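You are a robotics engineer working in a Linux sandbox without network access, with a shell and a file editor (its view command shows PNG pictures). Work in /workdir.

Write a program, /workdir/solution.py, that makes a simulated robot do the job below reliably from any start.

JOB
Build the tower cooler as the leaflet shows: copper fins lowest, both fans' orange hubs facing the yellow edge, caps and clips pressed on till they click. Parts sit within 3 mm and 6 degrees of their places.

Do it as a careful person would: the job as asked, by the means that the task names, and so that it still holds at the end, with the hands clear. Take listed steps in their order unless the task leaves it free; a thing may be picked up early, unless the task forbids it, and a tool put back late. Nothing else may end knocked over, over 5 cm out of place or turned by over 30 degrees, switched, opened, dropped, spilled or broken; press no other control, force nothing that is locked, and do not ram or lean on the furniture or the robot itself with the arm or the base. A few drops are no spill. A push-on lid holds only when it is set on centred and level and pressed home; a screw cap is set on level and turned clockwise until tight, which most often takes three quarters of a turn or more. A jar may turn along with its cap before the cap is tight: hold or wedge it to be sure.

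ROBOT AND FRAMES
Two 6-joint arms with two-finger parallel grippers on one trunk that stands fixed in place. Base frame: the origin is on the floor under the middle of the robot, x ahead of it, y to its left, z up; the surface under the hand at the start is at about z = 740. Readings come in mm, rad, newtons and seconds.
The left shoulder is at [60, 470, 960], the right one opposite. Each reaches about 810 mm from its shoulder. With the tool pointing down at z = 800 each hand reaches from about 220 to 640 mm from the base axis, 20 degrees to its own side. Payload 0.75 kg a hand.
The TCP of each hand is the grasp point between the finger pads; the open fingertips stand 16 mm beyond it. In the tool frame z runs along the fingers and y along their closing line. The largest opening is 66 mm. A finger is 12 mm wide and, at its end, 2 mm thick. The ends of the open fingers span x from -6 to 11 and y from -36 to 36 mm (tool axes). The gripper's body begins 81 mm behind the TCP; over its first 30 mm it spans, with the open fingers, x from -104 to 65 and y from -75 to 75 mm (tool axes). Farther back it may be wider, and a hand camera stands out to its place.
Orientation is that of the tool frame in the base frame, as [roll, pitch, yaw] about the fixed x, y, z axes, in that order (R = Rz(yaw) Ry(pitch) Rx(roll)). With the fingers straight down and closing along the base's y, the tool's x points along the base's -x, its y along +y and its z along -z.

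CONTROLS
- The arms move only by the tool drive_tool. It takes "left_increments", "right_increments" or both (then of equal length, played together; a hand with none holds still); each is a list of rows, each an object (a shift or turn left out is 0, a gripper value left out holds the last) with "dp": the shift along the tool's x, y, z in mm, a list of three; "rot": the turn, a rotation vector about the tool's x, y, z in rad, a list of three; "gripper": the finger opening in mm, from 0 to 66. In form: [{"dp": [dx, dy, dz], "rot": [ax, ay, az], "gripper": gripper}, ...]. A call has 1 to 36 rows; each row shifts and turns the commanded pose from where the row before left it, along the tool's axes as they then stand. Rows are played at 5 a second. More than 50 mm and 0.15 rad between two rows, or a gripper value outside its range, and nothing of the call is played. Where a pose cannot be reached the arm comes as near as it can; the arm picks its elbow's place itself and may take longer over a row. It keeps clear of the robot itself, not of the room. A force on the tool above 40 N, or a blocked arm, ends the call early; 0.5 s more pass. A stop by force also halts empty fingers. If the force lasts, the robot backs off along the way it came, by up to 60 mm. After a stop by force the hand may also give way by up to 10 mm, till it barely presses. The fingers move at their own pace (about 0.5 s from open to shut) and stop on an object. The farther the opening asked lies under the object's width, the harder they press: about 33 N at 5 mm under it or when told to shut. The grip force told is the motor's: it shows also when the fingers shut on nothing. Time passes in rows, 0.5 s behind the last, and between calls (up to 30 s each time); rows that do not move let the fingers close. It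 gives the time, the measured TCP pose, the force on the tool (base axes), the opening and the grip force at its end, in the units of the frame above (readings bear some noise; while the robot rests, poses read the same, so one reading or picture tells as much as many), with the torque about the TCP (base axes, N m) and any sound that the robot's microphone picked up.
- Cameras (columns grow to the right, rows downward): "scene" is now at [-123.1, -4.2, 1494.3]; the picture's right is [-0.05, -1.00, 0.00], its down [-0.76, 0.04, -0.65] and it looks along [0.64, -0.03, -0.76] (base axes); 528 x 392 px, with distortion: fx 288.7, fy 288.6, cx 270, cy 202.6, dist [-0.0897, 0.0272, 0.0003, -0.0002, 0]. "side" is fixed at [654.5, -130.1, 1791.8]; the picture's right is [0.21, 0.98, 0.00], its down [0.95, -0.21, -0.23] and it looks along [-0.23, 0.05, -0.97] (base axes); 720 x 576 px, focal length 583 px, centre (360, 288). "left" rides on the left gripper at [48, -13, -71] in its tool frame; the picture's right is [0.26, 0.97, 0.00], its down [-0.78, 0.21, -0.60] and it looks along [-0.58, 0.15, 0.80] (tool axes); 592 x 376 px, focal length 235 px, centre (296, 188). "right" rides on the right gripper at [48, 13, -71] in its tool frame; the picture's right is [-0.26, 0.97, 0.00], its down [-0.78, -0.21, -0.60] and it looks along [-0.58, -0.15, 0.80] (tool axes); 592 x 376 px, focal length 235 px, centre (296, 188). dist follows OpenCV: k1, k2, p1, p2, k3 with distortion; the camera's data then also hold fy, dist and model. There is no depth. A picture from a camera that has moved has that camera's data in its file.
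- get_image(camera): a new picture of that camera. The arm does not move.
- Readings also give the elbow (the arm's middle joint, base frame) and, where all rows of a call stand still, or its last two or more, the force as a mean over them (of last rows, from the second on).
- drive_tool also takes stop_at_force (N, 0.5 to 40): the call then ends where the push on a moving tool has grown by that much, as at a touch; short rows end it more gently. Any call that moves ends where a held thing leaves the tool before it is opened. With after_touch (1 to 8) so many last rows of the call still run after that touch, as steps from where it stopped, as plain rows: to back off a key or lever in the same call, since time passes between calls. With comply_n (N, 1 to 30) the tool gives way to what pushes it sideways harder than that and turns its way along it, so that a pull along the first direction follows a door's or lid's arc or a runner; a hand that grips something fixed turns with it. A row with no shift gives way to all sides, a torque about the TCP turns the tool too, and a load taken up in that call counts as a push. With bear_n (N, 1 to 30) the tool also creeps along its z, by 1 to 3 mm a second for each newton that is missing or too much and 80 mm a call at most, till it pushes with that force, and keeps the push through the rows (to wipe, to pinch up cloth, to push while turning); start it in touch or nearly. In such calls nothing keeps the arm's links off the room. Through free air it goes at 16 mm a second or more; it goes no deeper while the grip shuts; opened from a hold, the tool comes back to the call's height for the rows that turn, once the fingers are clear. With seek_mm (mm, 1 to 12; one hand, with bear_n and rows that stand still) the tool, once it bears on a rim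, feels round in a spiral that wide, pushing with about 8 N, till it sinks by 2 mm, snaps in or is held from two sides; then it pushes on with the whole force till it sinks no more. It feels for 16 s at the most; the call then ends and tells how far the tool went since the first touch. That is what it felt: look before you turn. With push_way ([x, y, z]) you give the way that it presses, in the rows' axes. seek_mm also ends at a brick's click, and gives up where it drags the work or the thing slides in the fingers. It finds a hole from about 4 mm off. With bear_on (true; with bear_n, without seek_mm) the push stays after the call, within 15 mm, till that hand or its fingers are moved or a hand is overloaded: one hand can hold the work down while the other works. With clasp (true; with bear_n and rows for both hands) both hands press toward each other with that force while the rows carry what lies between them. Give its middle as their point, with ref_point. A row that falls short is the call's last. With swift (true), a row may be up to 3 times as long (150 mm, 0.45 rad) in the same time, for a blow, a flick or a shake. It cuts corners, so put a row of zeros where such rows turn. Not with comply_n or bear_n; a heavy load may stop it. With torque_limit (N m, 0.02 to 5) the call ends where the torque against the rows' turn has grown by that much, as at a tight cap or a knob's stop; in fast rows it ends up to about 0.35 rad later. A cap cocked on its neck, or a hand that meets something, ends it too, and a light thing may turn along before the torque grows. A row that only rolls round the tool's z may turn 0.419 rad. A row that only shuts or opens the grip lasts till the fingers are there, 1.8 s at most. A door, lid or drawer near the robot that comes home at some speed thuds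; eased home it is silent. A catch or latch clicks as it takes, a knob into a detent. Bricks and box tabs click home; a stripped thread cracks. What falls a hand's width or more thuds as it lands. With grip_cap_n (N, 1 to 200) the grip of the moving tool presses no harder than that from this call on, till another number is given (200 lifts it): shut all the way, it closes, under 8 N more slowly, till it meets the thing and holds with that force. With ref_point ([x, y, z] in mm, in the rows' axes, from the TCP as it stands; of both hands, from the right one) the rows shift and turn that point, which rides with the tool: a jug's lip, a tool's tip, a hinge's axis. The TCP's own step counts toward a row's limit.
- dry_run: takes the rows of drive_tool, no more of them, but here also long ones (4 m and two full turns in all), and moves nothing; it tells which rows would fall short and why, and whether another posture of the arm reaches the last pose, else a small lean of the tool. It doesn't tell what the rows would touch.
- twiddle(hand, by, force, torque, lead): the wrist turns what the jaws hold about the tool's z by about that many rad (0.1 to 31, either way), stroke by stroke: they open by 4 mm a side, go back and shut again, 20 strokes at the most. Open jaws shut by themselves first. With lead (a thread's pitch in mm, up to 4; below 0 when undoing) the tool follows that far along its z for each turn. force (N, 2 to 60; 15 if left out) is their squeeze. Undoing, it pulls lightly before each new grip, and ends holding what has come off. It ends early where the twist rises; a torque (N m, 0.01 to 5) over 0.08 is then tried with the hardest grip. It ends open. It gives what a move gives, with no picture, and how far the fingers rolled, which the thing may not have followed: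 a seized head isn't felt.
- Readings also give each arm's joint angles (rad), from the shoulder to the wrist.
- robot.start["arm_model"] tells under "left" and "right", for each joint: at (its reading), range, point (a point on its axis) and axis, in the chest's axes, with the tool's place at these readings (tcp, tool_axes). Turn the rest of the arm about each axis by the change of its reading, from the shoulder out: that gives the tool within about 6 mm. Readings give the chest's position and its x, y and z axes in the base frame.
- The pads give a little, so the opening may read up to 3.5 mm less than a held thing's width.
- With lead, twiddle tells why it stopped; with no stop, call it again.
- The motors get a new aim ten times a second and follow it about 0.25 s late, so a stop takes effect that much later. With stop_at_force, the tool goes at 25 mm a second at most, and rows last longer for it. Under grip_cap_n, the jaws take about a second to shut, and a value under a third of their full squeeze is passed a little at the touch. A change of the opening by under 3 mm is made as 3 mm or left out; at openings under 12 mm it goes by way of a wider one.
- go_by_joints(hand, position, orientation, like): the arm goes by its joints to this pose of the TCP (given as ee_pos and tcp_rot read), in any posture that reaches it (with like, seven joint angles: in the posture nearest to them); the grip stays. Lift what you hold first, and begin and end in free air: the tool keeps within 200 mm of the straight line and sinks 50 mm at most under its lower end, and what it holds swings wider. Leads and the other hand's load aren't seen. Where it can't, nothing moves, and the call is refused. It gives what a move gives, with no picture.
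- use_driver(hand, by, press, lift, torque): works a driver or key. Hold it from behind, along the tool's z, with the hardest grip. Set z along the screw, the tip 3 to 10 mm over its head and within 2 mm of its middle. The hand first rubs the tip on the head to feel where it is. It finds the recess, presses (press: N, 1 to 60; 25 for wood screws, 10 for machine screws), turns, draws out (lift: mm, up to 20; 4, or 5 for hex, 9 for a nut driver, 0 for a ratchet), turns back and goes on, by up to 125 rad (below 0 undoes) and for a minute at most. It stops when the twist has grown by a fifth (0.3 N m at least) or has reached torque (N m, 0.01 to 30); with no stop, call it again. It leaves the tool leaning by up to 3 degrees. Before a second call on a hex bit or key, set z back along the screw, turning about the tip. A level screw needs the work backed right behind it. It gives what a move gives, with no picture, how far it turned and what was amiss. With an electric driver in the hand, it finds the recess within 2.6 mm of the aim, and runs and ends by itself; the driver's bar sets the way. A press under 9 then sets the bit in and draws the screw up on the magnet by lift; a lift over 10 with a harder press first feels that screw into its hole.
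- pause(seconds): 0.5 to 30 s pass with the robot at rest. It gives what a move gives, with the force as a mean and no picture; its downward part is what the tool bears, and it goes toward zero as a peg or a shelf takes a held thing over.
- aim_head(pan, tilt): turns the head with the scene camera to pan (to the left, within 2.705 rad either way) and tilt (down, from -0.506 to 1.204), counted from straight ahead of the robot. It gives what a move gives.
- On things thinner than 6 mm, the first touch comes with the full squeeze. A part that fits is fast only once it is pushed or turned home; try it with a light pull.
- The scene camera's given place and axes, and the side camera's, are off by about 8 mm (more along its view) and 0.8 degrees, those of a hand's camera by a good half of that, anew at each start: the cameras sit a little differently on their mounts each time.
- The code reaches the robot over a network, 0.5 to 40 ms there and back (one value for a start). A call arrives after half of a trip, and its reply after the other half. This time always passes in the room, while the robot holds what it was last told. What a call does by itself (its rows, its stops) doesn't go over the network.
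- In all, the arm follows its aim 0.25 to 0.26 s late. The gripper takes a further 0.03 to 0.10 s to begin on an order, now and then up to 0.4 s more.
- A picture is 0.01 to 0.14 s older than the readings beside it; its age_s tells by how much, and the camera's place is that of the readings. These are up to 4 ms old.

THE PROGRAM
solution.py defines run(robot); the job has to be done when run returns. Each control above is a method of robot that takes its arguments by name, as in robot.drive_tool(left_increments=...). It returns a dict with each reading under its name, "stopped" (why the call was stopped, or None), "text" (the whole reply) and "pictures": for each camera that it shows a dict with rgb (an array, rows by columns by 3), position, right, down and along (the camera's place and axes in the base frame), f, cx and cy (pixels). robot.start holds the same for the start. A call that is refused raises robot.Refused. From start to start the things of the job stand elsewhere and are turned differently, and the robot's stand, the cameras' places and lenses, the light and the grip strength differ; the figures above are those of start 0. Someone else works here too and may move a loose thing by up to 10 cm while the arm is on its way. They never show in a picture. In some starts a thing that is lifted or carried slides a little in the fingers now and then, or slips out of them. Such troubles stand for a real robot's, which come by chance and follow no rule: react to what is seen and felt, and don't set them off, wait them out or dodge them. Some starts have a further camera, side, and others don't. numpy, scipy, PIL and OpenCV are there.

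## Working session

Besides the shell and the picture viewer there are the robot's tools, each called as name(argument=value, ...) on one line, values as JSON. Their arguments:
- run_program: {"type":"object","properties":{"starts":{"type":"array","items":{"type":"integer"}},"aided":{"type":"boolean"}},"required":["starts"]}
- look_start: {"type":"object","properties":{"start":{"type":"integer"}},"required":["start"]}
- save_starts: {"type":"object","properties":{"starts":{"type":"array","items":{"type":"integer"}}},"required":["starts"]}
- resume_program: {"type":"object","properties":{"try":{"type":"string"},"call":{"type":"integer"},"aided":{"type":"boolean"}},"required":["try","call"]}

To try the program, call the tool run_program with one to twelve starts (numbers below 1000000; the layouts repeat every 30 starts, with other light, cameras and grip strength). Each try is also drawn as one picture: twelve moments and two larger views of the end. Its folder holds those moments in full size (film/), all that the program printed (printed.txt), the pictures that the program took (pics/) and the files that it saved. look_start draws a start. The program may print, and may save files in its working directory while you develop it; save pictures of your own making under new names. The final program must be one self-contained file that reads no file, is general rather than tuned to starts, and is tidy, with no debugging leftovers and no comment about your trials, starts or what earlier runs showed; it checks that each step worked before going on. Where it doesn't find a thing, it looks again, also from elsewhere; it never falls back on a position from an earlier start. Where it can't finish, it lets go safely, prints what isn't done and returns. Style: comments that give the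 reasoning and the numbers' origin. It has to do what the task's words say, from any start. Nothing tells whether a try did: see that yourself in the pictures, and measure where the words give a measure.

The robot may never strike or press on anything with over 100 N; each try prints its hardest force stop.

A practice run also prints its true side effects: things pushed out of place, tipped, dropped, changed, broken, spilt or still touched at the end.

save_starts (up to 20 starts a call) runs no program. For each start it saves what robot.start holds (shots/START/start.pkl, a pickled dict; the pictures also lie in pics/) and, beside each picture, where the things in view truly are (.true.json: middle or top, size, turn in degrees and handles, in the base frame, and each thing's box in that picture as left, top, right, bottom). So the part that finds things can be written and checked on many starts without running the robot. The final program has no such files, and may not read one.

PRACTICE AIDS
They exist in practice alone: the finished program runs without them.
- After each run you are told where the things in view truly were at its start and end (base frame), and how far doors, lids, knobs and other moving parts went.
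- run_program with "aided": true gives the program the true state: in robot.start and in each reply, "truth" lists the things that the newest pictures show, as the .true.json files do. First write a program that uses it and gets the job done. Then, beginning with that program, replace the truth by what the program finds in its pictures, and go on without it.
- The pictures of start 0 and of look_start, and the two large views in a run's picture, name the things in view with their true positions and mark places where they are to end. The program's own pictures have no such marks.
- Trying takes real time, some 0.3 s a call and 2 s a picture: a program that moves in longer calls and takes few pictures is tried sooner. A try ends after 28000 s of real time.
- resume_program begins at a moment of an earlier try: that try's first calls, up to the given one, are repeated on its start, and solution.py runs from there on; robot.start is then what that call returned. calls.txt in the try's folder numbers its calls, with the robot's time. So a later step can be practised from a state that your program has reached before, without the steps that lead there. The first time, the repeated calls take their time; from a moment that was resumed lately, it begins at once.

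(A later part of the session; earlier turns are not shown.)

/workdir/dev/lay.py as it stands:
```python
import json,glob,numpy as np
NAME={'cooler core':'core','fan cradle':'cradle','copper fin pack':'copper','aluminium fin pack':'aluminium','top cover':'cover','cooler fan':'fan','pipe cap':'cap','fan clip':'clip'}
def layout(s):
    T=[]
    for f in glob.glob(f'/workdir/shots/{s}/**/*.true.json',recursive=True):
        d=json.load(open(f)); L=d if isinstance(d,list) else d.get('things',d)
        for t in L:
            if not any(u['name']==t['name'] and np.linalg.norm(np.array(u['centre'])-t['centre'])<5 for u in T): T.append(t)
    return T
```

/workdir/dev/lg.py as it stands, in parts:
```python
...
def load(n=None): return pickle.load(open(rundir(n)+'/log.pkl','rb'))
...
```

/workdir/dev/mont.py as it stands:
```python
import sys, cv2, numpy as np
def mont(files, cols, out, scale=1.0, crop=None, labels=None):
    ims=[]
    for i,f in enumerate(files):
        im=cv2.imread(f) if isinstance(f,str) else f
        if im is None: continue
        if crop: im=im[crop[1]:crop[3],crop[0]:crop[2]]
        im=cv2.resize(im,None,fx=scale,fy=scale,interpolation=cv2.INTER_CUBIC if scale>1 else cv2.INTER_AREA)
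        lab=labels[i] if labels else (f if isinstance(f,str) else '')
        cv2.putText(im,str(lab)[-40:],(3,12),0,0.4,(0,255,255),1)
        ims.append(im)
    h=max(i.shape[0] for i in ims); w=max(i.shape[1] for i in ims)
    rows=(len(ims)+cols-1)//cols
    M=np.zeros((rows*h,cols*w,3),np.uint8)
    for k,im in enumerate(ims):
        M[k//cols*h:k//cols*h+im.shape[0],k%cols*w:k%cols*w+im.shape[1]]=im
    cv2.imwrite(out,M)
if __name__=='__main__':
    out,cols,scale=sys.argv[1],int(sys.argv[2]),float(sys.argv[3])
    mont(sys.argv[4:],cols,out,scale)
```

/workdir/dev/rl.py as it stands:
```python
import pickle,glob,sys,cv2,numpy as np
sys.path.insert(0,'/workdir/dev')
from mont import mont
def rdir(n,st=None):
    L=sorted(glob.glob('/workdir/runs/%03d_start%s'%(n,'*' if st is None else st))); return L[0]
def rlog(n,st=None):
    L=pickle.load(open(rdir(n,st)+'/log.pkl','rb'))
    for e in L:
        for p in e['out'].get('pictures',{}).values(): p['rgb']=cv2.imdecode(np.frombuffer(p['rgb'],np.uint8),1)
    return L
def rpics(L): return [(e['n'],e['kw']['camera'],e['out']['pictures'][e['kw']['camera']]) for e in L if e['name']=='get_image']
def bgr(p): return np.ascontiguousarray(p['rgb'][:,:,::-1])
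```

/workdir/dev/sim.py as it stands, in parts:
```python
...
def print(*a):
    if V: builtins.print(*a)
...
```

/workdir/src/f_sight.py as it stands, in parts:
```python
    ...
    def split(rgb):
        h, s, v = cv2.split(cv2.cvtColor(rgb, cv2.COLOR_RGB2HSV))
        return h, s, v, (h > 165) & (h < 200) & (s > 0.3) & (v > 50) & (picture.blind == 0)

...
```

View /workdir/v/cl.png

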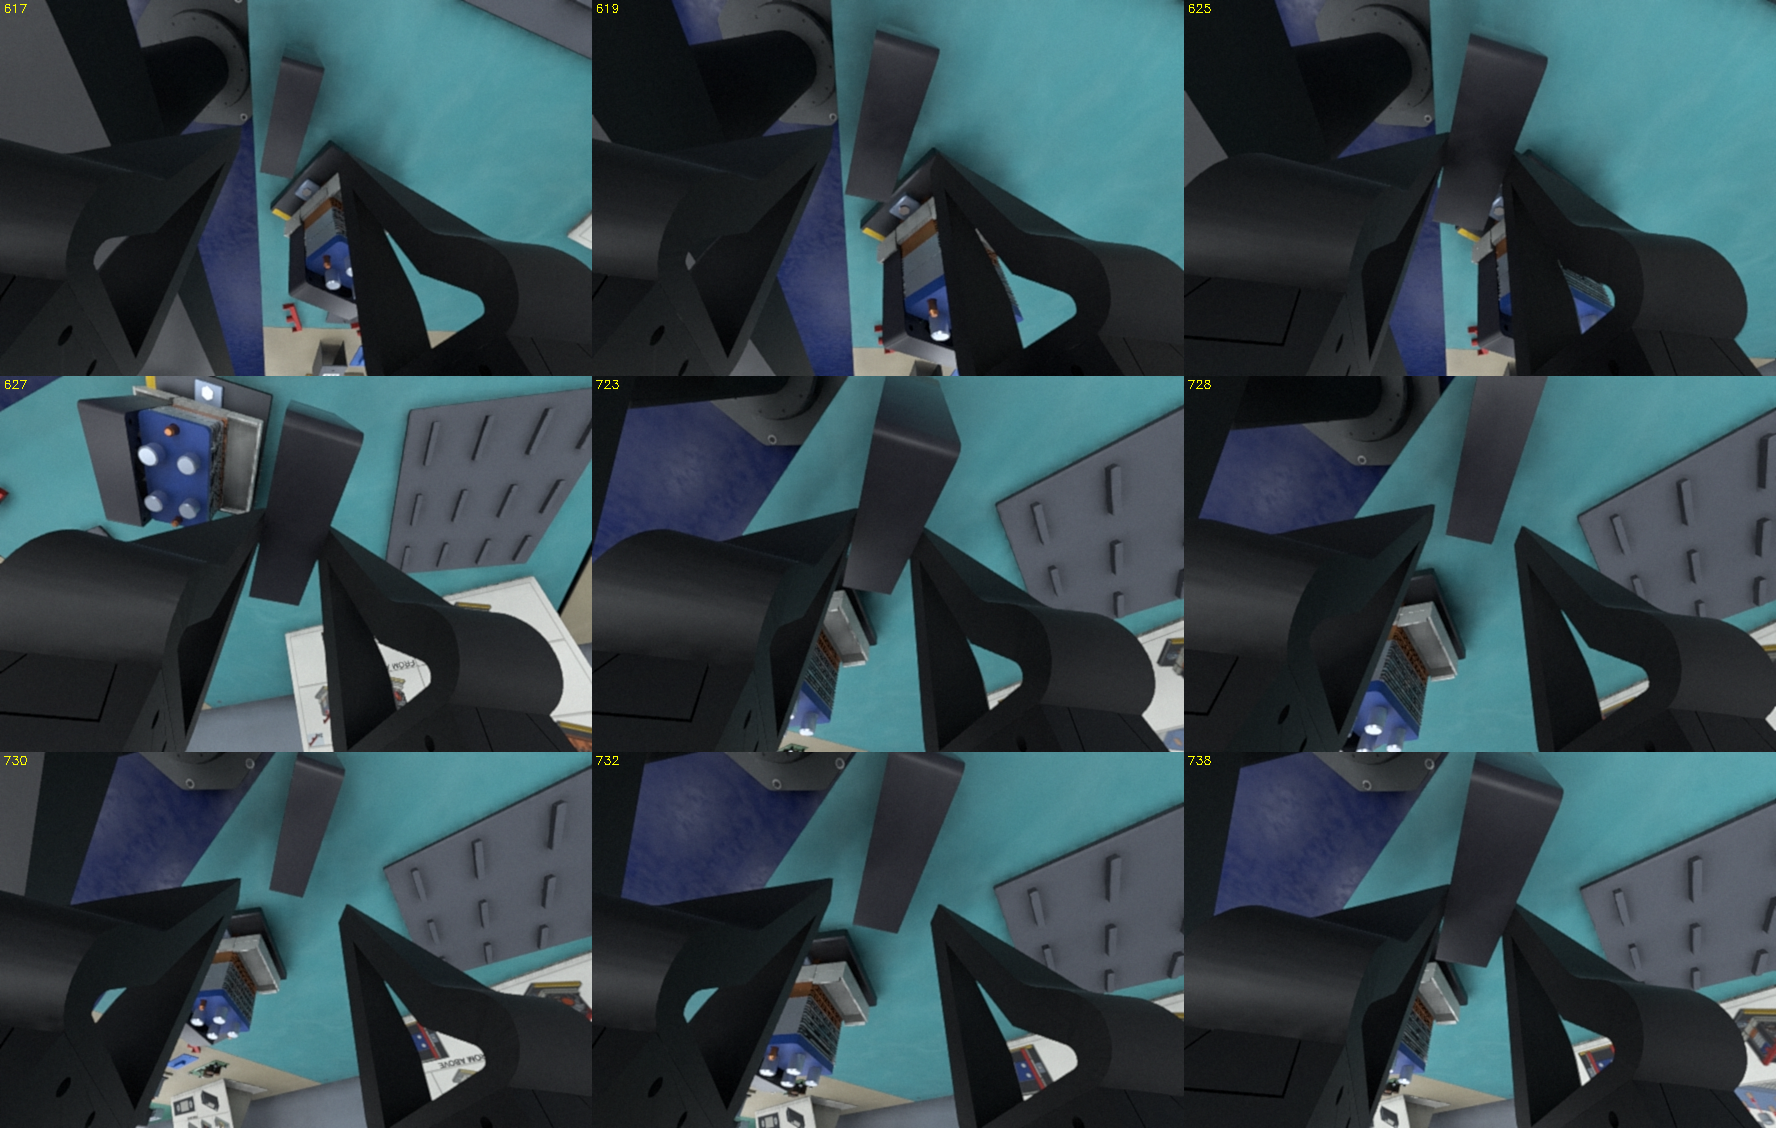

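```bash
cd /workdir && cat dev/d0.py | head -30; grep -h "fan" runs/023_start{5,16,29,18}/debug.txt | grep -i "load\|over_seat" | cut -c1-80 | head -50
```

```text
import sys,pickle,time,glob; sys.path.insert(0,'/workdir/dev')
from rl import *
from lay import *
for f in sorted(glob.glob('/workdir/src/[a-z]_*.py')): exec(compile(open(f).read(),f,'exec'))
np.set_printoptions(precision=2,suppress=True,linewidth=200)
def tT(t): return shift(t['centre'][0],t['centre'][1],t['foot_top_z'][0])@turn(z=t['yaw']*DEG)
def draw(pic,sh,T,im=None,z=2,col=(0,255,0),screens=()):
    if im is None: im=cv2.resize(np.ascontiguousarray(pic.rgb[:,:,::-1]),None,fx=z,fy=z,interpolation=cv2.INTER_CUBIC)
    e=pic.edges_of(sh,T,screens)
    for u in pic.project(carry(T,e[:,:3])): cv2.circle(im,tuple(((u+.5)*z-.5).round().astype(int)),1 if z>1 else 0,col,-1)
    return im
class Fake:
    """replays a log for Arm construction and looks"""
    def __init__(s,L): s.L=L; s.i=0
    def nxt(s,name):
        while s.L[s.i]['name']!=name: s.i+=1
        s.i+=1; return s.L[s.i-1]['out']
    def pause(s,**k): return s.nxt('pause')
    def get_image(s,**k): return s.nxt('get_image')
def survey(n,st):
    L=rlog(n,st); r=Fake(L); arms={h:Arm(r,h) for h in('left','right')}; pics=[]
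    for i in range(r.i,len(L)):
        e=L[i]
        if e['name']=='get_image':
            a=arms[e['kw']['camera']]; r.i=i; p=a.look(); p.truth=e['out'].get('truth'); p.n=e['n']; pics.append(p)
        elif 'left_gripper_width' in e['out']:
            for a in arms.values(): a.opening=e['out'][a.side+'_gripper_width']
    return arms,pics
 510    load fan 0.95 123 [-0.65 -0.3   0.94 -0.27  0.08 -0.03]
 512    load fan 0.9 123 [ 0.5  -2.42  0.47 -1.71 -0.17 -0.1 ]
 545    load fan 0.86 123 [ 4.04 -1.48  0.83 -0.91 -3.12 -0.73]
 554    load fan 0.61 228 [ 0.76 -2.12 -0.21 -1.68  0.18  0.35]
 554    LOAD fan 0.74 190 [-19.37  -1.68  -1.74  -0.97  12.53  -1.27]
 566    load fan 0.79 190 [ 1.94  2.74 -1.24  1.39 -1.18  1.87]
 581    load fan 0.96 122 [ 0.15 -0.24  0.23 -0.16 -0.03  0.1 ]
 583    load fan 0.93 122 [ 0.13  0.01 -0.18 -0.02 -0.07 -0.09]
 616    load fan 0.98 122 [ 2.15  0.33  0.22  0.24 -1.53 -0.13]
 649    load fan 0.94 121 [ 0.97 -0.14  0.04 -0.1  -0.76 -0.09]
 682    load fan 0.97 121 [ 1.09 -0.04 -0.05 -0.02 -0.92  0.06]
 697    load fan 0.94 121 [ 0.38  1.61  0.16  1.26 -0.13  0.28]
 699    load fan 0.95 121 [ 0.08  0.07 -0.14  0.03 -0.07 -0.08]
 730    load fan 0.94 120 [ 2.06 -0.87  0.03 -0.67 -1.56 -0.04]
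 753    over_seat fan 0.93 252 0 [ 0.03 -2.22  0.89 -1.19  0.22 -0.59]
 763    load fan 0.94 115 [ 0.67 -1.11  0.08 -0.84 -0.17  0.09]
 765    load fan 0.93 115 [-0.04 -0.12 -0.01 -0.09  0.06  0.03]
 782    over_seat fan 0.94 90 0 [-0.26  0.26 -0.49 -0.14 -0.58  0.14]
 427    load fan 0.97 106 [ 0.64  1.38  0.19  0.98  0.47 -0.01]
 429    load fan 0.93 106 [-0.17  0.02  0.18  0.02  0.    0.08]
 444    load fan 0.85 194 [-2.4   0.16 -0.34  0.22  2.53  0.18]
 446    load fan 0.87 124 [ 2.53  0.01  0.19 -0.   -2.54  0.03]
 463    over_seat fan 0.83 160 0 [ 0.49  1.19 -1.13  1.27 -0.77  0.08]
 474    load fan 0.88 188 [ 0.34 -0.25  0.72 -0.27  0.02 -0.14]
 477    load fan 0.77 188 [-0.18  2.18  0.37  1.48 -0.05 -0.28]
 498    over_seat fan 0.85 213 0 [ 0.66  0.2  -0.94  0.07  0.23 -0.07]
 540    load fan 0.93 182 [ 0.39  0.31  1.24  0.17 -0.32  0.13]
 543    load fan 0.9 63 [ 1.13 -0.14  0.37 -0.01 -0.8  -0.17]
 568    over_seat fan 0.87 83 0 [-0.5  -0.63  1.71  0.37  0.69 -0.1 ]
 578    load fan 0.85 192 [-0.28 -0.13  0.98 -0.13  0.1   0.04]
 581    load fan 0.97 192 [ 0.56  0.25 -0.15  0.15 -0.4  -0.14]
 606    over_seat fan 0.79 220 0 [ 1.07  0.82  2.94  0.13 -0.05 -0.3 ]
 523    load fan 0.98 184 [-1.73  0.35 -0.01  0.32  0.43  0.28]
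 525    load fan 0.99 185 [ 0.44  0.01 -0.17  0.02 -0.25  0.02]
 540    load fan 0.96 222 [ 0.78 -0.5   0.48 -0.34 -0.45 -0.26]
 542    load fan 0.79 120 [ 0.85 -0.02  0.39  0.01 -0.83 -0.01]
 574    load fan 0.79 224 [ 3.26 -2.05  1.69 -1.2  -2.29 -0.76]
 597    over_seat fan 0.91 303 0 [ 0.01  0.71  1.2   0.43  0.99 -0.08]
 607    load fan 0.95 186 [ 0.6  -1.    1.31 -0.61 -0.39 -0.1 ]
 609    load fan 0.92 188 [-0.47  0.26  0.09  0.25  0.29  0.18]
 625    load fan 0.57 125 [ 1.5   0.11  0.19  0.07 -1.67 -0.3 ]
 625    LOAD fan 0.66 122 [ 4.71 -0.77  0.49 -0.55 -0.13 -0.13]
 627    load fan 0.7 123 [-0.15  0.02 -0.28  0.02 -0.14 -0.02]
 658    load fan 0.78 215 [ 0.18 -0.09  0.04 -0.08  0.72 -0.12]
 687    load fan 0.74 215 [ 0.49  0.01 -0.51 -0.   -0.24  0.06]
 723    load fan 0.46 120 [-1.52 -0.24 -1.52 -0.04  2.63  0.  ]
 723    LOAD fan 0.71 213 [10.08 -0.25 -2.36 -0.11 -4.05  0.11]
 738    load fan 0.65 120 [ 0.87 -1.05  1.02 -0.78  0.48 -0.02]
 740    load fan 0.75 227 [-0.17  0.12 -0.18  0.   -0.38  0.01]
 775    load fan 0.65 226 [ 2.6  -0.11 -1.59 -0.04  0.1   0.08]
```

```bash
cd /workdir && awk '$1>=505 && $1<=755' runs/023_start5/debug.txt | grep -v "vantage\|hover\|measure fan" | cut -c1-80 | sed 's/  */ /g' | head -62; python - <<'E'
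import sys; sys.path.insert(0,'dev')
from rl import *
L=rlog(23,5); ns=(512,545,554,583,616,649,699,730,753)
mont([bgr(p) for n,c,p in rpics(L) if n in ns],3,'v/cl.png',labels=[n for n,c,p in rpics(L) if n in ns])
E
```

```text
 508 pick fan right pitch 0 skew 0 miss [-0.21 -0.09 -0.06] width 24.0 25 32.
 510 load fan 0.95 123 [-0.65 -0.3 0.94 -0.27 0.08 -0.03]
 512 load fan 0.9 123 [ 0.5 -2.42 0.47 -1.71 -0.17 -0.1 ]
 512 measure core 0.82 326 [ 0.1 -0.41 0.05 -0.13 -0.42 0.26] [0. 0.07 0
 518 sinks to 55.7: 54.0 [ 0.4 -1.34 -0.15 -0.11 -0.03] True
 523 sinks to 5.0: 13.9 [-2.55 1.24 0.04 -0.63 0.04] True
 527 sinks to 5.0: 6.4 [-0.84 2.8 -0.21 -0.01 -0.29] True
 528 sinks to -3.0: 6.0 [-1.27 2.58 -0.2 -0.18 -0.12] True
 532 sinks to 5.0: 6.4 [-0.33 -0.17 -0.14 0.11 0. ] True
 533 sinks to -3.0: 6.0 [-0.93 0.04 -0.02 -0.29 0.11] True
 537 sinks to 5.0: 10.6 [-0.94 1.35 -0.15 -0. -0.11] True
 541 sinks to 5.0: 7.1 [-0.47 1.31 -0.2 0.22 -0.2 ] True
 542 sinks to -3.0: 6.6 [-0.2 1.32 0.03 -0.18 -0.21] True
 545 load fan 0.86 123 [ 4.04 -1.48 0.83 -0.91 -3.12 -0.73]
 545 measure core 0.86 305 [-0.52 -0.14 0.1 -0.07 0.19 -0.11] [0. 0.07 0
 551 sinks to 55.7: 63.2 [-7.99 -2.6 0.21 -1.07 -0.24] True
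 554 load fan 0.61 228 [ 0.76 -2.12 -0.21 -1.68 0.18 0.35]
 554 LOAD fan 0.74 190 [-19.37 -1.68 -1.74 -0.97 12.53 -1.27]
 554 measure core 0.7 345 [ 0.67 -0.03 0.48 0. -0.02 0.08] [0. 0.14 0.
 562 sinks to 55.7: 64.9 [ 9.5 -4.03 0.41 -0.44 0.28] True
 563 Once more, as the fan does not go into its pocket.
 566 load fan 0.79 190 [ 1.94 2.74 -1.24 1.39 -1.18 1.87]
 568 put miss [0.05 2.18 1.97]
 579 pick fan right pitch 0 skew 0 miss [-0.29 0.2 0.61] width 24.0 25 33.
 581 load fan 0.96 122 [ 0.15 -0.24 0.23 -0.16 -0.03 0.1 ]
 583 load fan 0.93 122 [ 0.13 0.01 -0.18 -0.02 -0.07 -0.09]
 583 measure core 0.78 616 [-0.44 0.17 -0.58 0.2 0.08 -0.17] [0.5 0.29 0
 591 sinks to 55.7: 55.4 [ 1.41 0.39 -0.11 0.29 -0.38] True
 596 sinks to 5.0: 11.6 [-2.08 -0.34 0.08 -0.52 -0.07] True
 600 sinks to 5.0: 11.4 [-2.39 1.1 0.08 -0.41 -0.07] True
 604 sinks to 5.0: 10.5 [-0.69 -1.11 0.14 -0.3 -0.08] True
 608 sinks to 5.0: 9.1 [-1.85 -0.04 -0.04 -0.35 -0.1 ] True
 609 sinks to -3.0: 5.7 [-2.97 -0.06 0.13 -0.75 -0.01] True
 613 sinks to 5.0: 22.2 [-2.15 0.01 0.15 -1.14 -0.14] True
 616 load fan 0.98 122 [ 2.15 0.33 0.22 0.24 -1.53 -0.13]
 616 measure core 0.82 296 [ 0.13 -0.14 0.42 -0.18 -0.12 0.12] [0. 0.07 0
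 624 sinks to 55.7: 58.3 [-3. -0.02 0.03 -0.34 0.06] True
 629 sinks to 5.0: 10.9 [-4.21 -0.46 0.12 -0.97 -0.22] True
 633 sinks to 5.0: 10.9 [-2.71 0.76 -0.15 -0.69 0.07] True
 637 sinks to 5.0: 10.7 [-2.98 -0.9 0.13 -0.98 -0.06] True
 641 sinks to 5.0: 6.4 [-1.83 -0.14 -0.05 -0.35 0.04] True
 642 sinks to -3.0: 5.5 [-2.74 -0.4 -0.05 -0.69 0.02] True
 646 sinks to 5.0: 11.5 [-3.55 -0.47 -0.02 -0.58 0.1 ] True
 649 load fan 0.94 121 [ 0.97 -0.14 0.04 -0.1 -0.76 -0.09]
 649 measure core 0.75 113 [-0.55 0.81 -0.71 0.2 0.02 -0.57] [0. 0.14 0
 656 sinks to 55.7: 57.9 [-2.55 0.46 0.13 -0.43 -0.12] True
 661 sinks to 5.0: 11.6 [-2.27 0.37 0.07 -0.61 -0.15] True
 665 sinks to 5.0: 12.1 [-2.51 1.61 -0.17 -0.72 -0.21] True
 669 sinks to 5.0: 11.6 [-2.02 0.15 0.19 -0.84 -0.05] True
 673 sinks to 5.0: 7.6 [-1.04 1.04 0.07 -0.5 0.04] True
 674 sinks to -3.0: 6.0 [-2.35 0.55 0.15 -0.78 -0.37] True
 678 sinks to 5.0: 12.2 [-1.71 0.61 -0.04 -0.61 -0.14] True
 679 Once more, as the fan does not go into its pocket.
 682 load fan 0.97 121 [ 1.09 -0.04 -0.05 -0.02 -0.92 0.06]
 684 put miss [-0.73 0.06 -0.3 ]
 695 pick fan right pitch 0 skew 0 miss [-0.73 0.5 0.25] width 24.0 25 33.
 697 load fan 0.94 121 [ 0.38 1.61 0.16 1.26 -0.13 0.28]
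 699 load fan 0.95 121 [ 0.08 0.07 -0.14 0.03 -0.07 -0.08]
 699 measure core 0.78 616 [ 0.14 -0.55 0.58 -0.1 0.14 0.46] [0.5 0.29 0
 705 sinks to 55.7: 54.6 [-0.5 1.02 0.08 -0.16 0.31] True
 710 sinks to 5.0: 10.5 [-2.93 0.21 0.2 -0.9 0.2 ] True
 714 sinks to 5.0: 10.8 [-3.67 1.32 0.03 -0.9 0.2 ] True
```

View /workdir/v/cl.png

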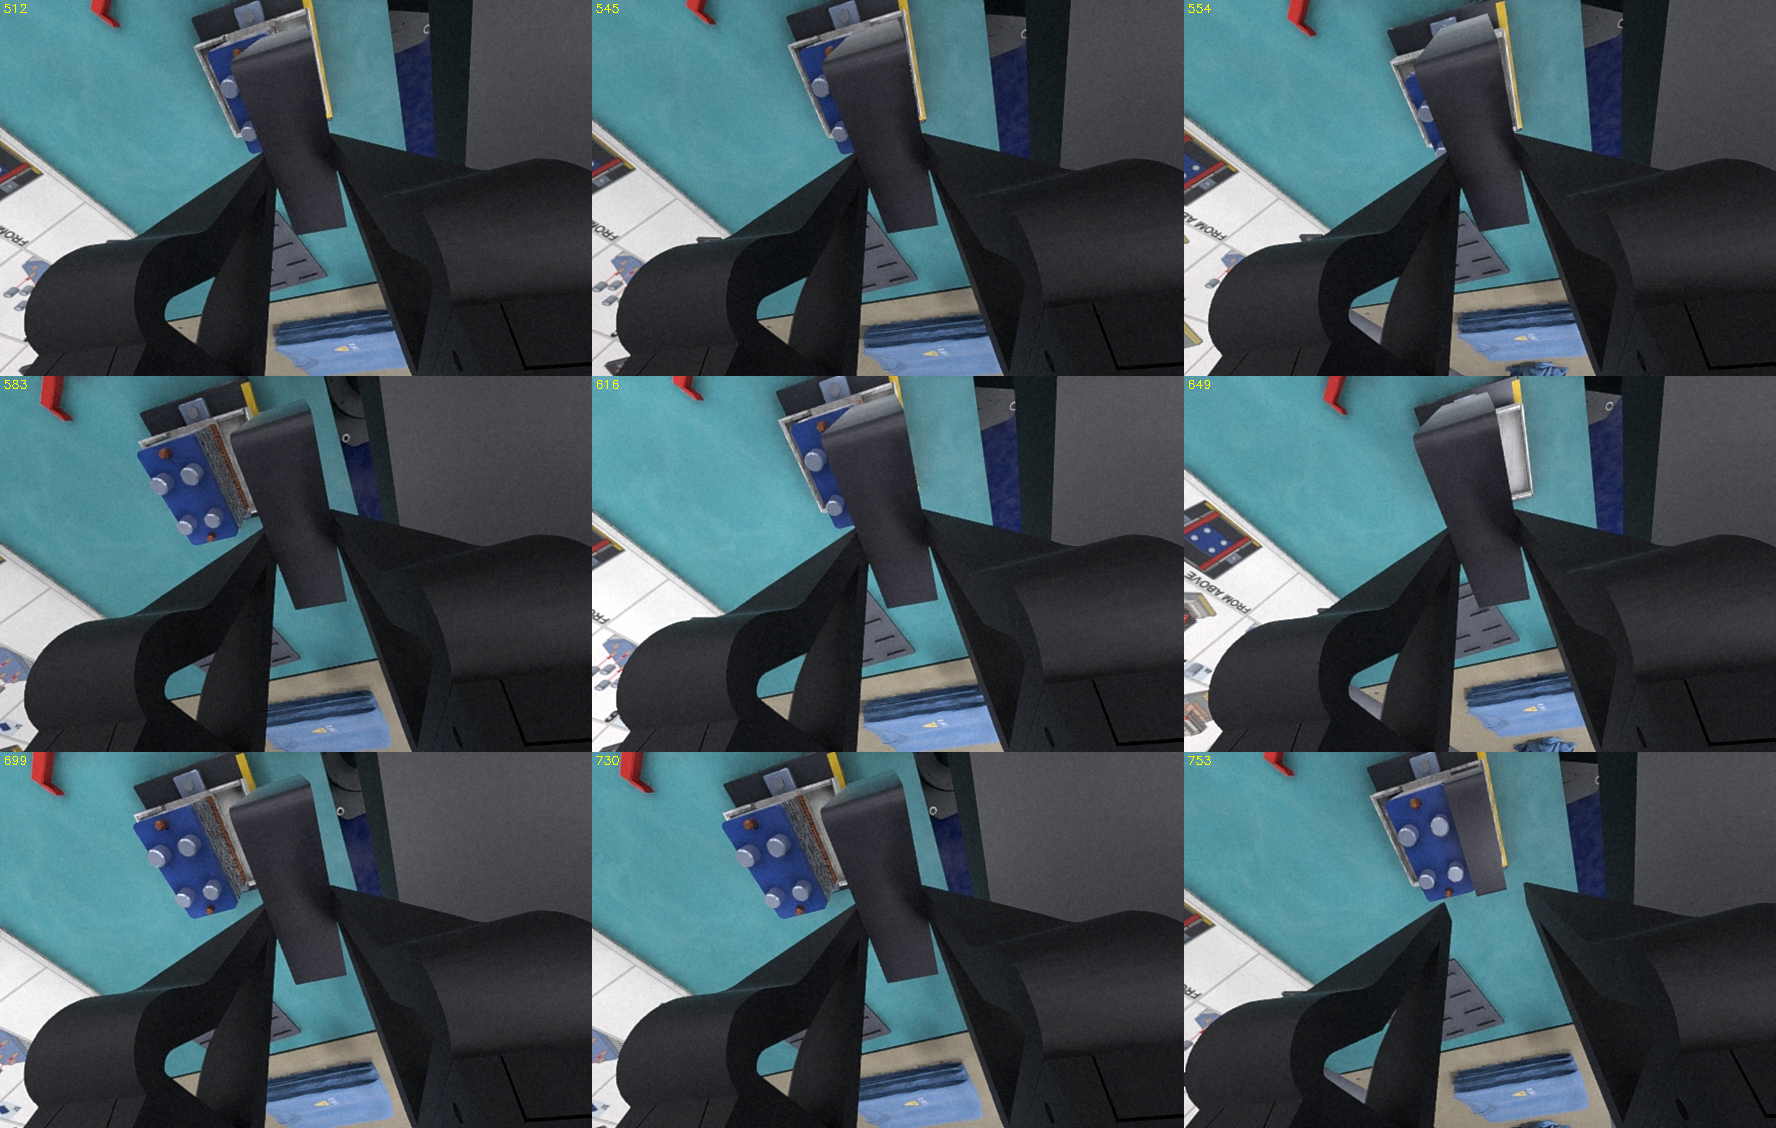

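```bash
cd /workdir && python - <<'E' | head -50
import sys; sys.path.insert(0,'dev')
from rl import *
for st,ns in ((5,(512,522,523,527,528,533,537,542,545,583,595,596,600,604,609,616,629,642,649,661,699,710,730,753)),(18,(627,639,651,658,676,709,719,740,753,772,789))):
  L=pickle.load(open(rdir(23,st)+'/log.pkl','rb'))
  for e in L:
    if e['n'] in ns:
        T=e['out'].get('truth') or []; c=[t for t in T if t['name']=='cooler core']; f=[t for t in T if t['name']=='cooler fan']
        if not c or not f: print(st,e['n'],len(T)); continue
        c=c[0]; a=np.radians(c['yaw']); R=np.array([[np.cos(a),np.sin(a)],[-np.sin(a),np.cos(a)]])
        t=max(f,key=lambda t:t['centre'][2]); print(st,e['n'],(R@(np.array(t['centre'][:2])-c['centre'][:2])).round(1),t['centre'][2]-817,t['yaw']-c['yaw'],t['tilt'])
E
```

```text
5 512 [  0.1 -33.2] 87.0 0.0 1
5 522 [ -0.7 -35.3] 16.0 1.0 2
5 523 [ -2.8 -34.6] 15.0 0.0 2
5 527 [ -0.8 -34.4] 7.0 1.0 2
5 528 [ -1.8 -34.5] 7.0 0.0 2
5 533 [ -1.8 -34.5] 7.0 0.0 2
5 537 [  2.3 -35. ] 11.0 0.0 2
5 542 [ -2.8 -34.6] 7.0 0.0 2
5 545 [  0.2 -34.2] 85.0 0.0 3
5 583 [  1.4 -85.5] 85.0 0.0 0
5 595 [ -0.9 -33.4] 21.0 0.0 0
5 596 [ -2.9 -33.6] 12.0 0.0 1
5 600 [ -2.9 -33.6] 12.0 0.0 1
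5 604 [ -1.8 -34.5] 11.0 0.0 1
5 609 [ -0.8 -34.4] 7.0 0.0 0
5 616 [ -0.6 -36.3] 87.0 0.0 1
5 629 [ -4.9 -33.9] 12.0 1.0 1
5 642 [ -0.9 -33.4] 7.0 0.0 0
5 649 [26.  -6.9] 116.0 0.0 1
5 661 [ -3.9 -33.7] 12.0 0.0 1
5 699 [ -1.9 -82.9] 87.0 0.0 0
5 710 [ -3.9 -33.7] 12.0 0.0 1
5 730 [ -0.7 -84.7] 85.0 0.0 1
5 753 [  0.3 -35.2] 0.0 0.0 0
18 627 [-30.7  83. ] 85.0 0.0 1
18 639 [-3.2 35.2] 12.0 0.0 1
18 651 [-2.7 34.4] 16.0 0.0 1
18 658 [-31.5  86.1] 82.0 -1.0 2
18 676 [-6.3 34.4] 17.0 0.0 2
18 709 [-6.8 35.2] 9.0 0.0 6
18 719 [-14.1  35.1] 8.0 0.0 12
18 740 [-34.7 -37.9] 83.0 0.0 1
18 753 [-9.9 34.3] 11.0 0.0 2
18 772 [-16.3  34.9] 9.0 0.0 10
18 789 [-18.5  34.6] 9.0 0.0 11
```

```bash
cd /workdir && awk '$1>=805 && $1<=1070' runs/023_start18/debug.txt | grep -v "vantage\|hover\|measure core" | cut -c1-90 | sed 's/  */ /g' | head -56; python - <<'E' | head -30
import sys; sys.path.insert(0,'dev')
from rl import *
import re
ns=[int(l.split()[0]) for l in open('runs/023_start18/debug.txt') if 'sinks' in l and 830<int(l.split()[0])<1100]
L=rlog(23,18); out=[]
for e in L:
    if e['n']+1 in ns:
        T=e['out'].get('truth') or []; c=[t for t in T if t['name']=='cooler core']; f=[t for t in T if t['name']=='fan clip']
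        if not c or not f: continue
        c=c[0]; a=np.radians(c['yaw']); R=np.array([[np.cos(a),np.sin(a)],[-np.sin(a),np.cos(a)]])
        t=max(f,key=lambda t:t['centre'][2]); out.append('%d %s %d %d %d'%(e['n'],(R@(np.array(t['centre'][:2])-c['centre'][:2])).round(1),t['centre'][2]-856,t['yaw']-c['yaw'],t['tilt']))
print(' | '.join(out))
P=[(n,p) for n,c,p in rpics(L) if 800<n<935]
print([n for n,p in P]); P=P[:9]
mont([bgr(p) for n,p in P],3,'v/cl.png',labels=[n for n,p in P])
E
```

```text
 808 examine fan [361.68 22.35 769.48] 5 2 0.34
 810 STEP 14 clip
 813 measure clip 0.85 190 [ 1.76 -0.76 -2.55 -1.01 -2.65 -1.42] [0.95 0.89]
 815 measure clip 0.85 161 [-1.33 0.33 -0.14 0.3 -0.31 0.8 ] [0.9 0.78]
 819 pick clip right pitch 0 skew 0 miss [ 0. -0.06 -0.66] width 9.0 9.3 28.0
 820 Once more, as right arm stopped: stopped in row 7 (right hand): the held thing left t
 828 examine clip [ 457.77 -382.52 746.38] 88 3 0.9
 830 measure clip 0.85 195 [-0.86 -0.49 -1.48 -0.95 1.59 0.63] [0.95 0.89]
 832 measure clip 0.87 159 [-1.52 0.69 -0.34 0.42 -1.24 0.75] [0.9 0.78]
 836 pick clip right pitch 0 skew 0 miss [-0.74 -1.98 1.1 ] width 9.0 9.3 28.4
 838 load clip 0.82 96 [-0.36 0.23 -0.01 0.78 -0.36 1.64]
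 838 meeting right [330. -80. 950.] 119.99999999999999 45.0
 840 load clip 0.75 95 [-1.14 0.42 0.54 0.55 -1.17 1.77]
 843 sees 0.88 186 [-0. -0.48 -2.04 1.27 2.35 -1.47]
 845 sees 0.74 184 [-0.68 0.66 -0.04 -1.53 1.56 -0.03]
 849 took [ 0.21 -1.1 0.23 0.05 0.14 -0.17] 10.8
 853 load clip 0.74 147 [-0.25 -0.41 0.8 -1.71 -1.03 1.04]
 855 load clip 0.65 124 [ 0.54 -1.1 1.12 -0.48 -0.26 -0.33]
 861 sinks to 2.0: 10.0 [-1.38 1.72 -0.66 -0.19 0.1 ] False
 864 load clip 0.73 110 [ 0.24 -2.87 0.63 -2.68 -0.35 0.11]
 869 sinks to 2.0: 8.4 [-1.63 1.32 -0.41 -0.35 -0.03] False
 872 load clip 0.74 95 [ 0.27 -1.84 2.13 -6.08 0.32 -0.8 ]
 880 sinks to 2.0: 10.0 [-3.89 2.68 -0.87 -0.57 0.11] False
 883 load clip 0.63 100 [ 0.02 -1.46 0.7 -4.35 0.24 -0.2 ]
 891 sinks to 2.0: 9.7 [-2.38 1.33 -0.35 -0.5 -0.17] False
 894 load clip 0.54 109 [ 0.17 -0.38 0.02 -3.24 -0.09 -0.35]
 894 LOAD clip 0.85 121 [ -0.4 -1.38 -2.1 -10.63 -0.33 1.42]
 902 sinks to 2.0: 8.3 [-4.38 1.57 -0.34 -0.35 0.05] False
 905 load clip 0.5 125 [-0.31 0.13 -2.1 -1.74 0.67 -1.01]
 905 LOAD clip 0.75 122 [-0.38 -1.24 -0.83 -9.06 0.97 0.35]
 911 sinks to 2.0: 8.5 [-5.92 2.53 -0.72 -0.45 0.16] False
 912 Once more, as the clip does not go onto its rod.
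 915 load clip 0.47 126 [ 0.17 -0.04 1.49 -0.42 -0.47 -0.09]
 915 LOAD clip 0.76 124 [ 0. -1.08 -0.54 -7.17 -0.1 0.45]
 917 put miss [-0.03 -1.98 -0.07]
 920 measure clip 0.78 202 [-0.64 1.33 -0.14 0.63 0.73 -0.6 ] [1. 0.11]
 922 measure clip 0.86 233 [ 0.04 -3.4 -2.06 -0.12 -1.61 0.16] [1. 0.11]
 924 measure clip 0.88 213 [ 0.83 -0.07 1.66 1.06 -3.13 -0.08] [1. 0.11]
 928 pick clip left pitch 0 skew 0 miss [1.5 2.13 2.09] width 9.0 10 28.0
 930 load clip 0.77 111 [ 0.11 -0.28 -0.19 -0.48 -0.66 0.17]
 932 load clip 0.76 110 [-0. 0.23 1.14 0.89 -0.24 0.3 ]
 940 sinks to 2.0: 12.3 [-0.67 2. -0.85 -0.25 0.08] False
 943 load clip 0.8 116 [ 0.07 0.99 0.43 2.45 -0.44 0.21]
 948 sinks to 2.0: 11.7 [-1.01 2.11 -1. -0.27 0.02] False
 951 load clip 0.8 115 [-0.14 0.68 -0.98 1.76 0.87 -0.24]
 958 sinks to 2.0: 10.9 [-0.98 2.31 -0.85 -0.1 0.04] False
 961 load clip 0.75 115 [ 0.04 0.71 0.86 1.57 -0.56 0.12]
 969 sinks to 2.0: 11.7 [-1.2 0.92 -0.42 -0.2 -0.03] False
 972 load clip 0.75 114 [ 0.15 0.75 0.39 1.67 -0.57 0.01]
 980 sinks to 2.0: 11.5 [-2.2 1.89 -0.78 -0.3 0.09] False
 983 load clip 0.75 118 [ 0.16 -0.24 -1.04 1.12 -0.04 -0.08]
 989 sinks to 2.0: 9.6 [-1.02 2.25 -0.78 -0.11 -0.06] False
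 990 Once more, as the clip does not go onto its rod.
 993 load clip 0.75 120 [ 0.01 0.36 -1.05 0.96 -0.14 -0.45]
 995 put miss [-0.71 0.15 -1.17]
 998 measure clip 0.92 197 [-0.31 0.64 -0.57 1.12 -0.99 0.15] [1. 0.11]
860 [-34.1   2.3] 16 0 2 | 868 [-34.4   0.9] 19 0 0 | 879 [-34.4   0.9] 12 1 4 | 890 [-34.1  -1.3] 12 1 7 | 901 [-31.6   0.4] 15 0 1 | 910 [-35.8   1.2] 18 1 1 | 939 [-33.6   1.5] 13 179 3 | 947 [-33.8   0.1] 18 179 3 | 957 [-35.    1.8] 14 180 1 | 968 [-34.1  -1.3] 15 179 2 | 979 [-33.8   0.1] 14 179 3 | 988 [-35.2   0.4] 19 179 2 | 1017 [-35.2   0.4] 14 179 4 | 1072 [-34.4   0.9] 0 179 0
[802, 804, 806, 808, 810, 813, 815, 824, 826, 828, 830, 832, 838, 840, 843, 845, 853, 855, 864, 872, 883, 894, 905, 915, 920, 922, 924, 930, 932]
```

```bash
cd /workdir && python - <<'E' | head -30
import sys; sys.path.insert(0,'dev')
from rl import *
L=rlog(23,18); out=[]
for e in L:
    if e['name']=='get_image' and e['n']>789:
        f=[(t['centre'],t['tilt']) for t in e['out'].get('truth') or [] if t['name']=='cooler fan' and t['centre'][1]>-20]
        if f and (not out or out[-1][1]!=f): out.append((e['n'],f))
print(out)
ns=(792,806,855,864,932,1010); P=[(n,p) for n,c,p in rpics(L)]; P=[min(P,key=lambda x:abs(x[0]-n)) for n in ns]
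mont([bgr(p) for n,p in P],3,'v/cl.png',labels=[n for n,p in P])
E
awk '$1>=789 && $1<=808 || $1>1000' runs/023_start18/debug.txt | grep -v "vantage\|hover\|measure" | cut -c1-90 | sed 's/  */ /g' | head -24
```

```text
[(792, [([357.0, 13.0, 825.0], 12)]), (864, [([358.0, 13.0, 825.0], 12)]), (872, [([359.0, 12.0, 825.0], 12)]), (883, [([361.0, 10.0, 824.0], 11)]), (894, [([363.0, 10.0, 824.0], 10)]), (905, [([364.0, 9.0, 824.0], 11)]), (915, [([365.0, 9.0, 824.0], 10)]), (943, [([366.0, 7.0, 824.0], 10)]), (951, [([368.0, 5.0, 824.0], 10)]), (961, [([369.0, 4.0, 824.0], 10)]), (972, [([370.0, 4.0, 824.0], 10)]), (983, [([371.0, 3.0, 823.0], 9)]), (993, [([372.0, 2.0, 823.0], 9)]), (1026, [([370.0, 4.0, 817.0], 0)])]
 789 sinks to -3.0: 2.9 [-3.18 0.28 0.24 -0.69 -0.13] True
 792 over_seat fan 0.48 148 0 [ 1.06 -1.76 5.62 -0.73 0.58 -0.64]
 798 examine fan [349.25 27.37 742.2 ] 1 1 0.1
 804 examine fan [361.68 22.35 769.5 ] 5 2 0.34
 808 examine fan [361.68 22.35 769.48] 5 2 0.34
1006 pick clip left pitch 0 skew 0 miss [-0.81 -0.11 -0.9 ] width 9.0 10 27.7
1008 load clip 0.79 100 [ 0.15 -1.14 0.66 -0.87 -0.92 0.17]
1010 load clip 0.79 102 [ 0.17 -0.3 0.02 1.6 -0.63 0.4 ]
1018 sinks to 2.0: 3.9 [-0.69 -0.23 -0.19 -0.14 0.05] False
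1019 push 4 [-0.55 -0.35 -1.79] [-0.6, 0.6, 2.0] 9.0 False
1020 push 8 [-0.45 -0.44 -2. ] [-1.2, 0.0, 7.4] 9.0 False
1021 push 11 [-0.35 -0.55 -2.2 ] [2.4, -4.6, 12.7] 9.0 False
1022 push 14 [-0.44 -0.55 -2.28] [1.2, -5.4, 14.7] 9.0 False
1026 over_seat clip 0.84 193 0 [-0.06 0.8 2.52 1.93 -1.33 -0.34]
1033 push 10 [ 1.11 0.09 -0.39] [-0.6, 0.2, 9.9] 0.0 False
1034 heard: snap
1034 push 15 [ 1.11 -0.32 -1.29] [0.5, -1.9, 14.2] 0.0 True
1036 STEP 15 clip
1045 pick clip right pitch 0 skew 0 miss [0.24 0.52 0.02] width 9.0 9.3 28.4
1047 load clip 0.69 90 [-0.51 0.47 -0.43 0.77 -0.73 -1.52]
1047 meeting right [330. -80. 950.] 140.0 35.0
1050 load clip 0.79 89 [ 0.18 0.25 -0.04 -0.47 -0.14 -0.35]
1053 sees 0.77 193 [-2.4 -0.9 0.68 0.85 0.87 0.26]
1055 sees 0.75 202 [ 0.41 -0.54 0.39 -0.02 -0.26 0.14]
```

View /workdir/v/cl.png

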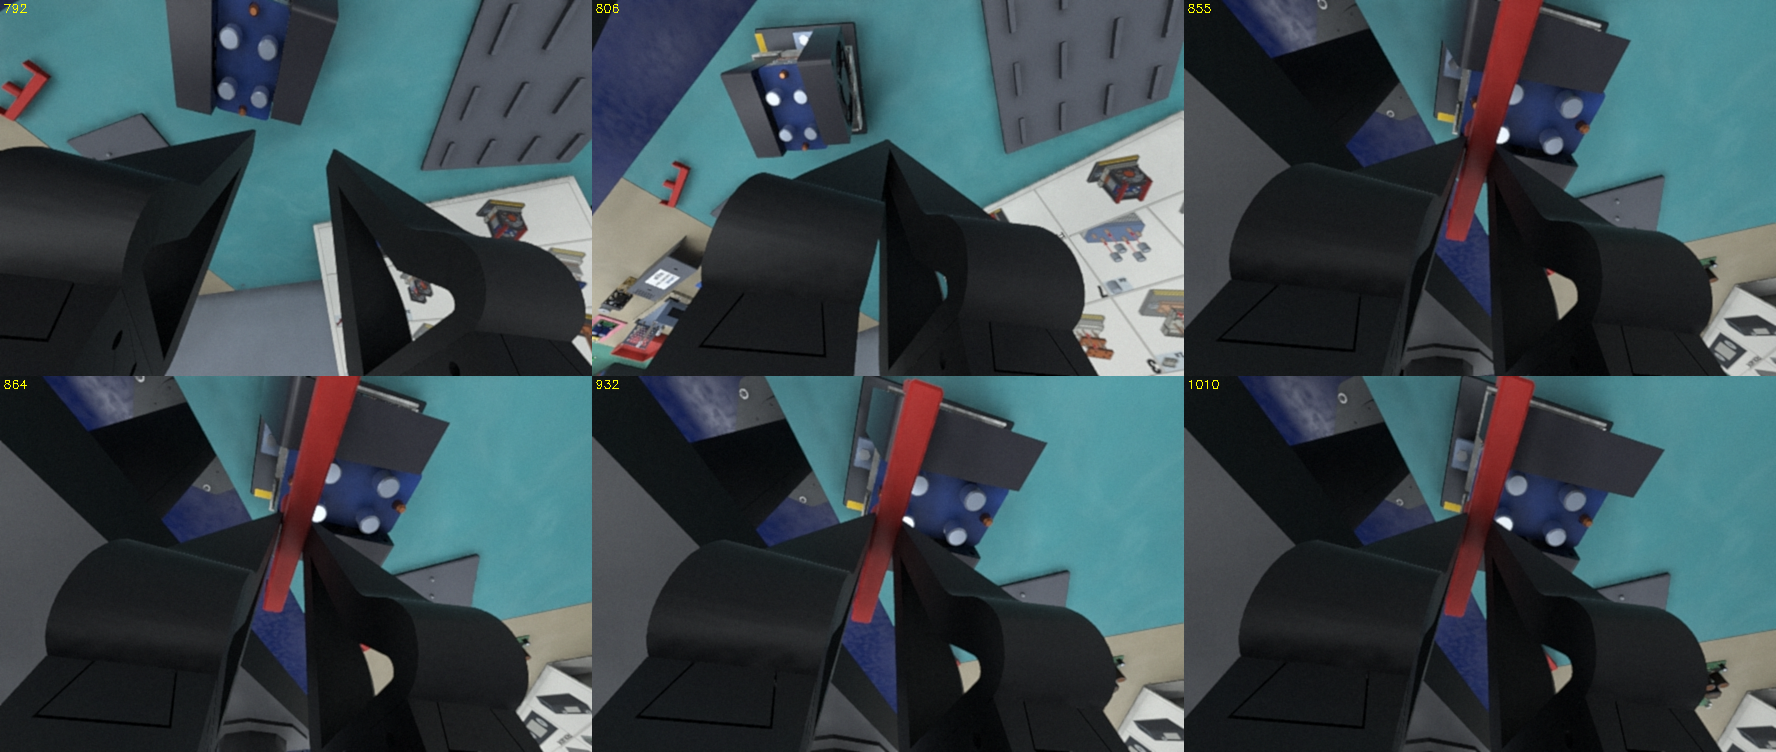

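```bash
cd /workdir
(awk '$1>=392 && $1<=417' runs/023_start16/debug.txt; awk '$1>=400 && $1<=427 || $1>=835 && $1<=846' runs/023_start5/debug.txt) | grep -v "vantage\|measure\|heights" | cut -c1-100 | sed 's/  */ /g' | head -60
```

```text
 394 hover h 3 miss [ 0.03 -0.18 3.41]
 396 push 10 [-0.56 -1.16 -3.73] [-0.7, -2.4, 12.2] 0.0 False
 397 push 15 [-0.55 -1.46 -4.13] [-2.1, -1.3, 16.8] 0.0 False
 398 push 20 [-0.73 -1.75 -4.53] [0.2, -0.5, 21.4] 0.0 False
 399 push 25 [-0.71 -1.85 -4.82] [-0.6, -2.1, 27.1] 0.0 False
 400 push 29 [-0.7 -1.87 -4.91] [-1.4, -1.4, 33.8] 0.0 False
 407 hover h 4.5 miss [-0.14 0.04 4.82]
 409 push 10 [ 0.22 -1.68 -1.53] [-1.5, -2.6, 12.5] 0.0 False
 410 push 15 [ 0.23 -1.98 -1.83] [-1.5, -1.5, 17.8] 0.0 False
 411 push 20 [ 0.24 -2.28 -2.13] [-0.8, -2.6, 25.2] 0.0 False
 412 push 25 [ 0.35 -2.48 -2.33] [-0.9, -2.5, 30.2] 0.0 False
 413 push 29 [ 0.35 -2.68 -2.43] [-0.6, -3.3, 33.0] 0.0 False
 414 push 33 [ 0.49 -2.81 -2.5 ] [0.2, -2.6, 37.2] 0.0 False
 416 A cap is on its rod but was not heard to click.
 416 STEP 12 fan
 401 hover h 2 miss [1.5 1.07 2.84]
 403 push 10 [-1.22 -1.17 -2.86] [-0.3, 0.3, 10.2] 0.0 False
 404 push 15 [-1.09 -1.26 -3.03] [0.8, 1.9, 14.9] 0.0 False
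 405 push 20 [-1.22 -1.25 -3.15] [2.5, 3.5, 20.5] 0.0 False
 406 push 25 [-1.24 -1.34 -3.27] [1.9, 3.6, 25.2] 0.0 False
 407 push 29 [-1.21 -1.44 -3.34] [3.1, 6.3, 27.4] 0.0 False
 408 push 33 [-1.02 -1.84 -3.74] [2.2, 2.6, 32.8] 0.0 False
 417 hover h 2 miss [0.13 0.82 2.62]
 419 push 10 [ 0.4 0.45 -0.77] [0.7, 2.3, 11.4] 0.0 False
 420 push 15 [ 0.47 0.17 -0.98] [2.1, 4.7, 17.7] 0.0 False
 421 push 20 [ 0.67 -0.23 -0.98] [1.6, 2.2, 18.8] 0.0 False
 422 push 25 [ 0.85 -0.12 -1.19] [3.0, 5.9, 27.0] 0.0 False
 423 push 29 [ 0.75 -0.22 -1.29] [3.1, 4.5, 28.1] 0.0 False
 424 push 33 [ 0.75 -0.12 -1.4 ] [3.4, 5.4, 32.3] 0.0 False
 426 A cap is on its rod but was not heard to click.
 426 STEP 10 cap
 836 STEP 15 clip
 843 Once more, as the right arm cannot reach a pose.
```

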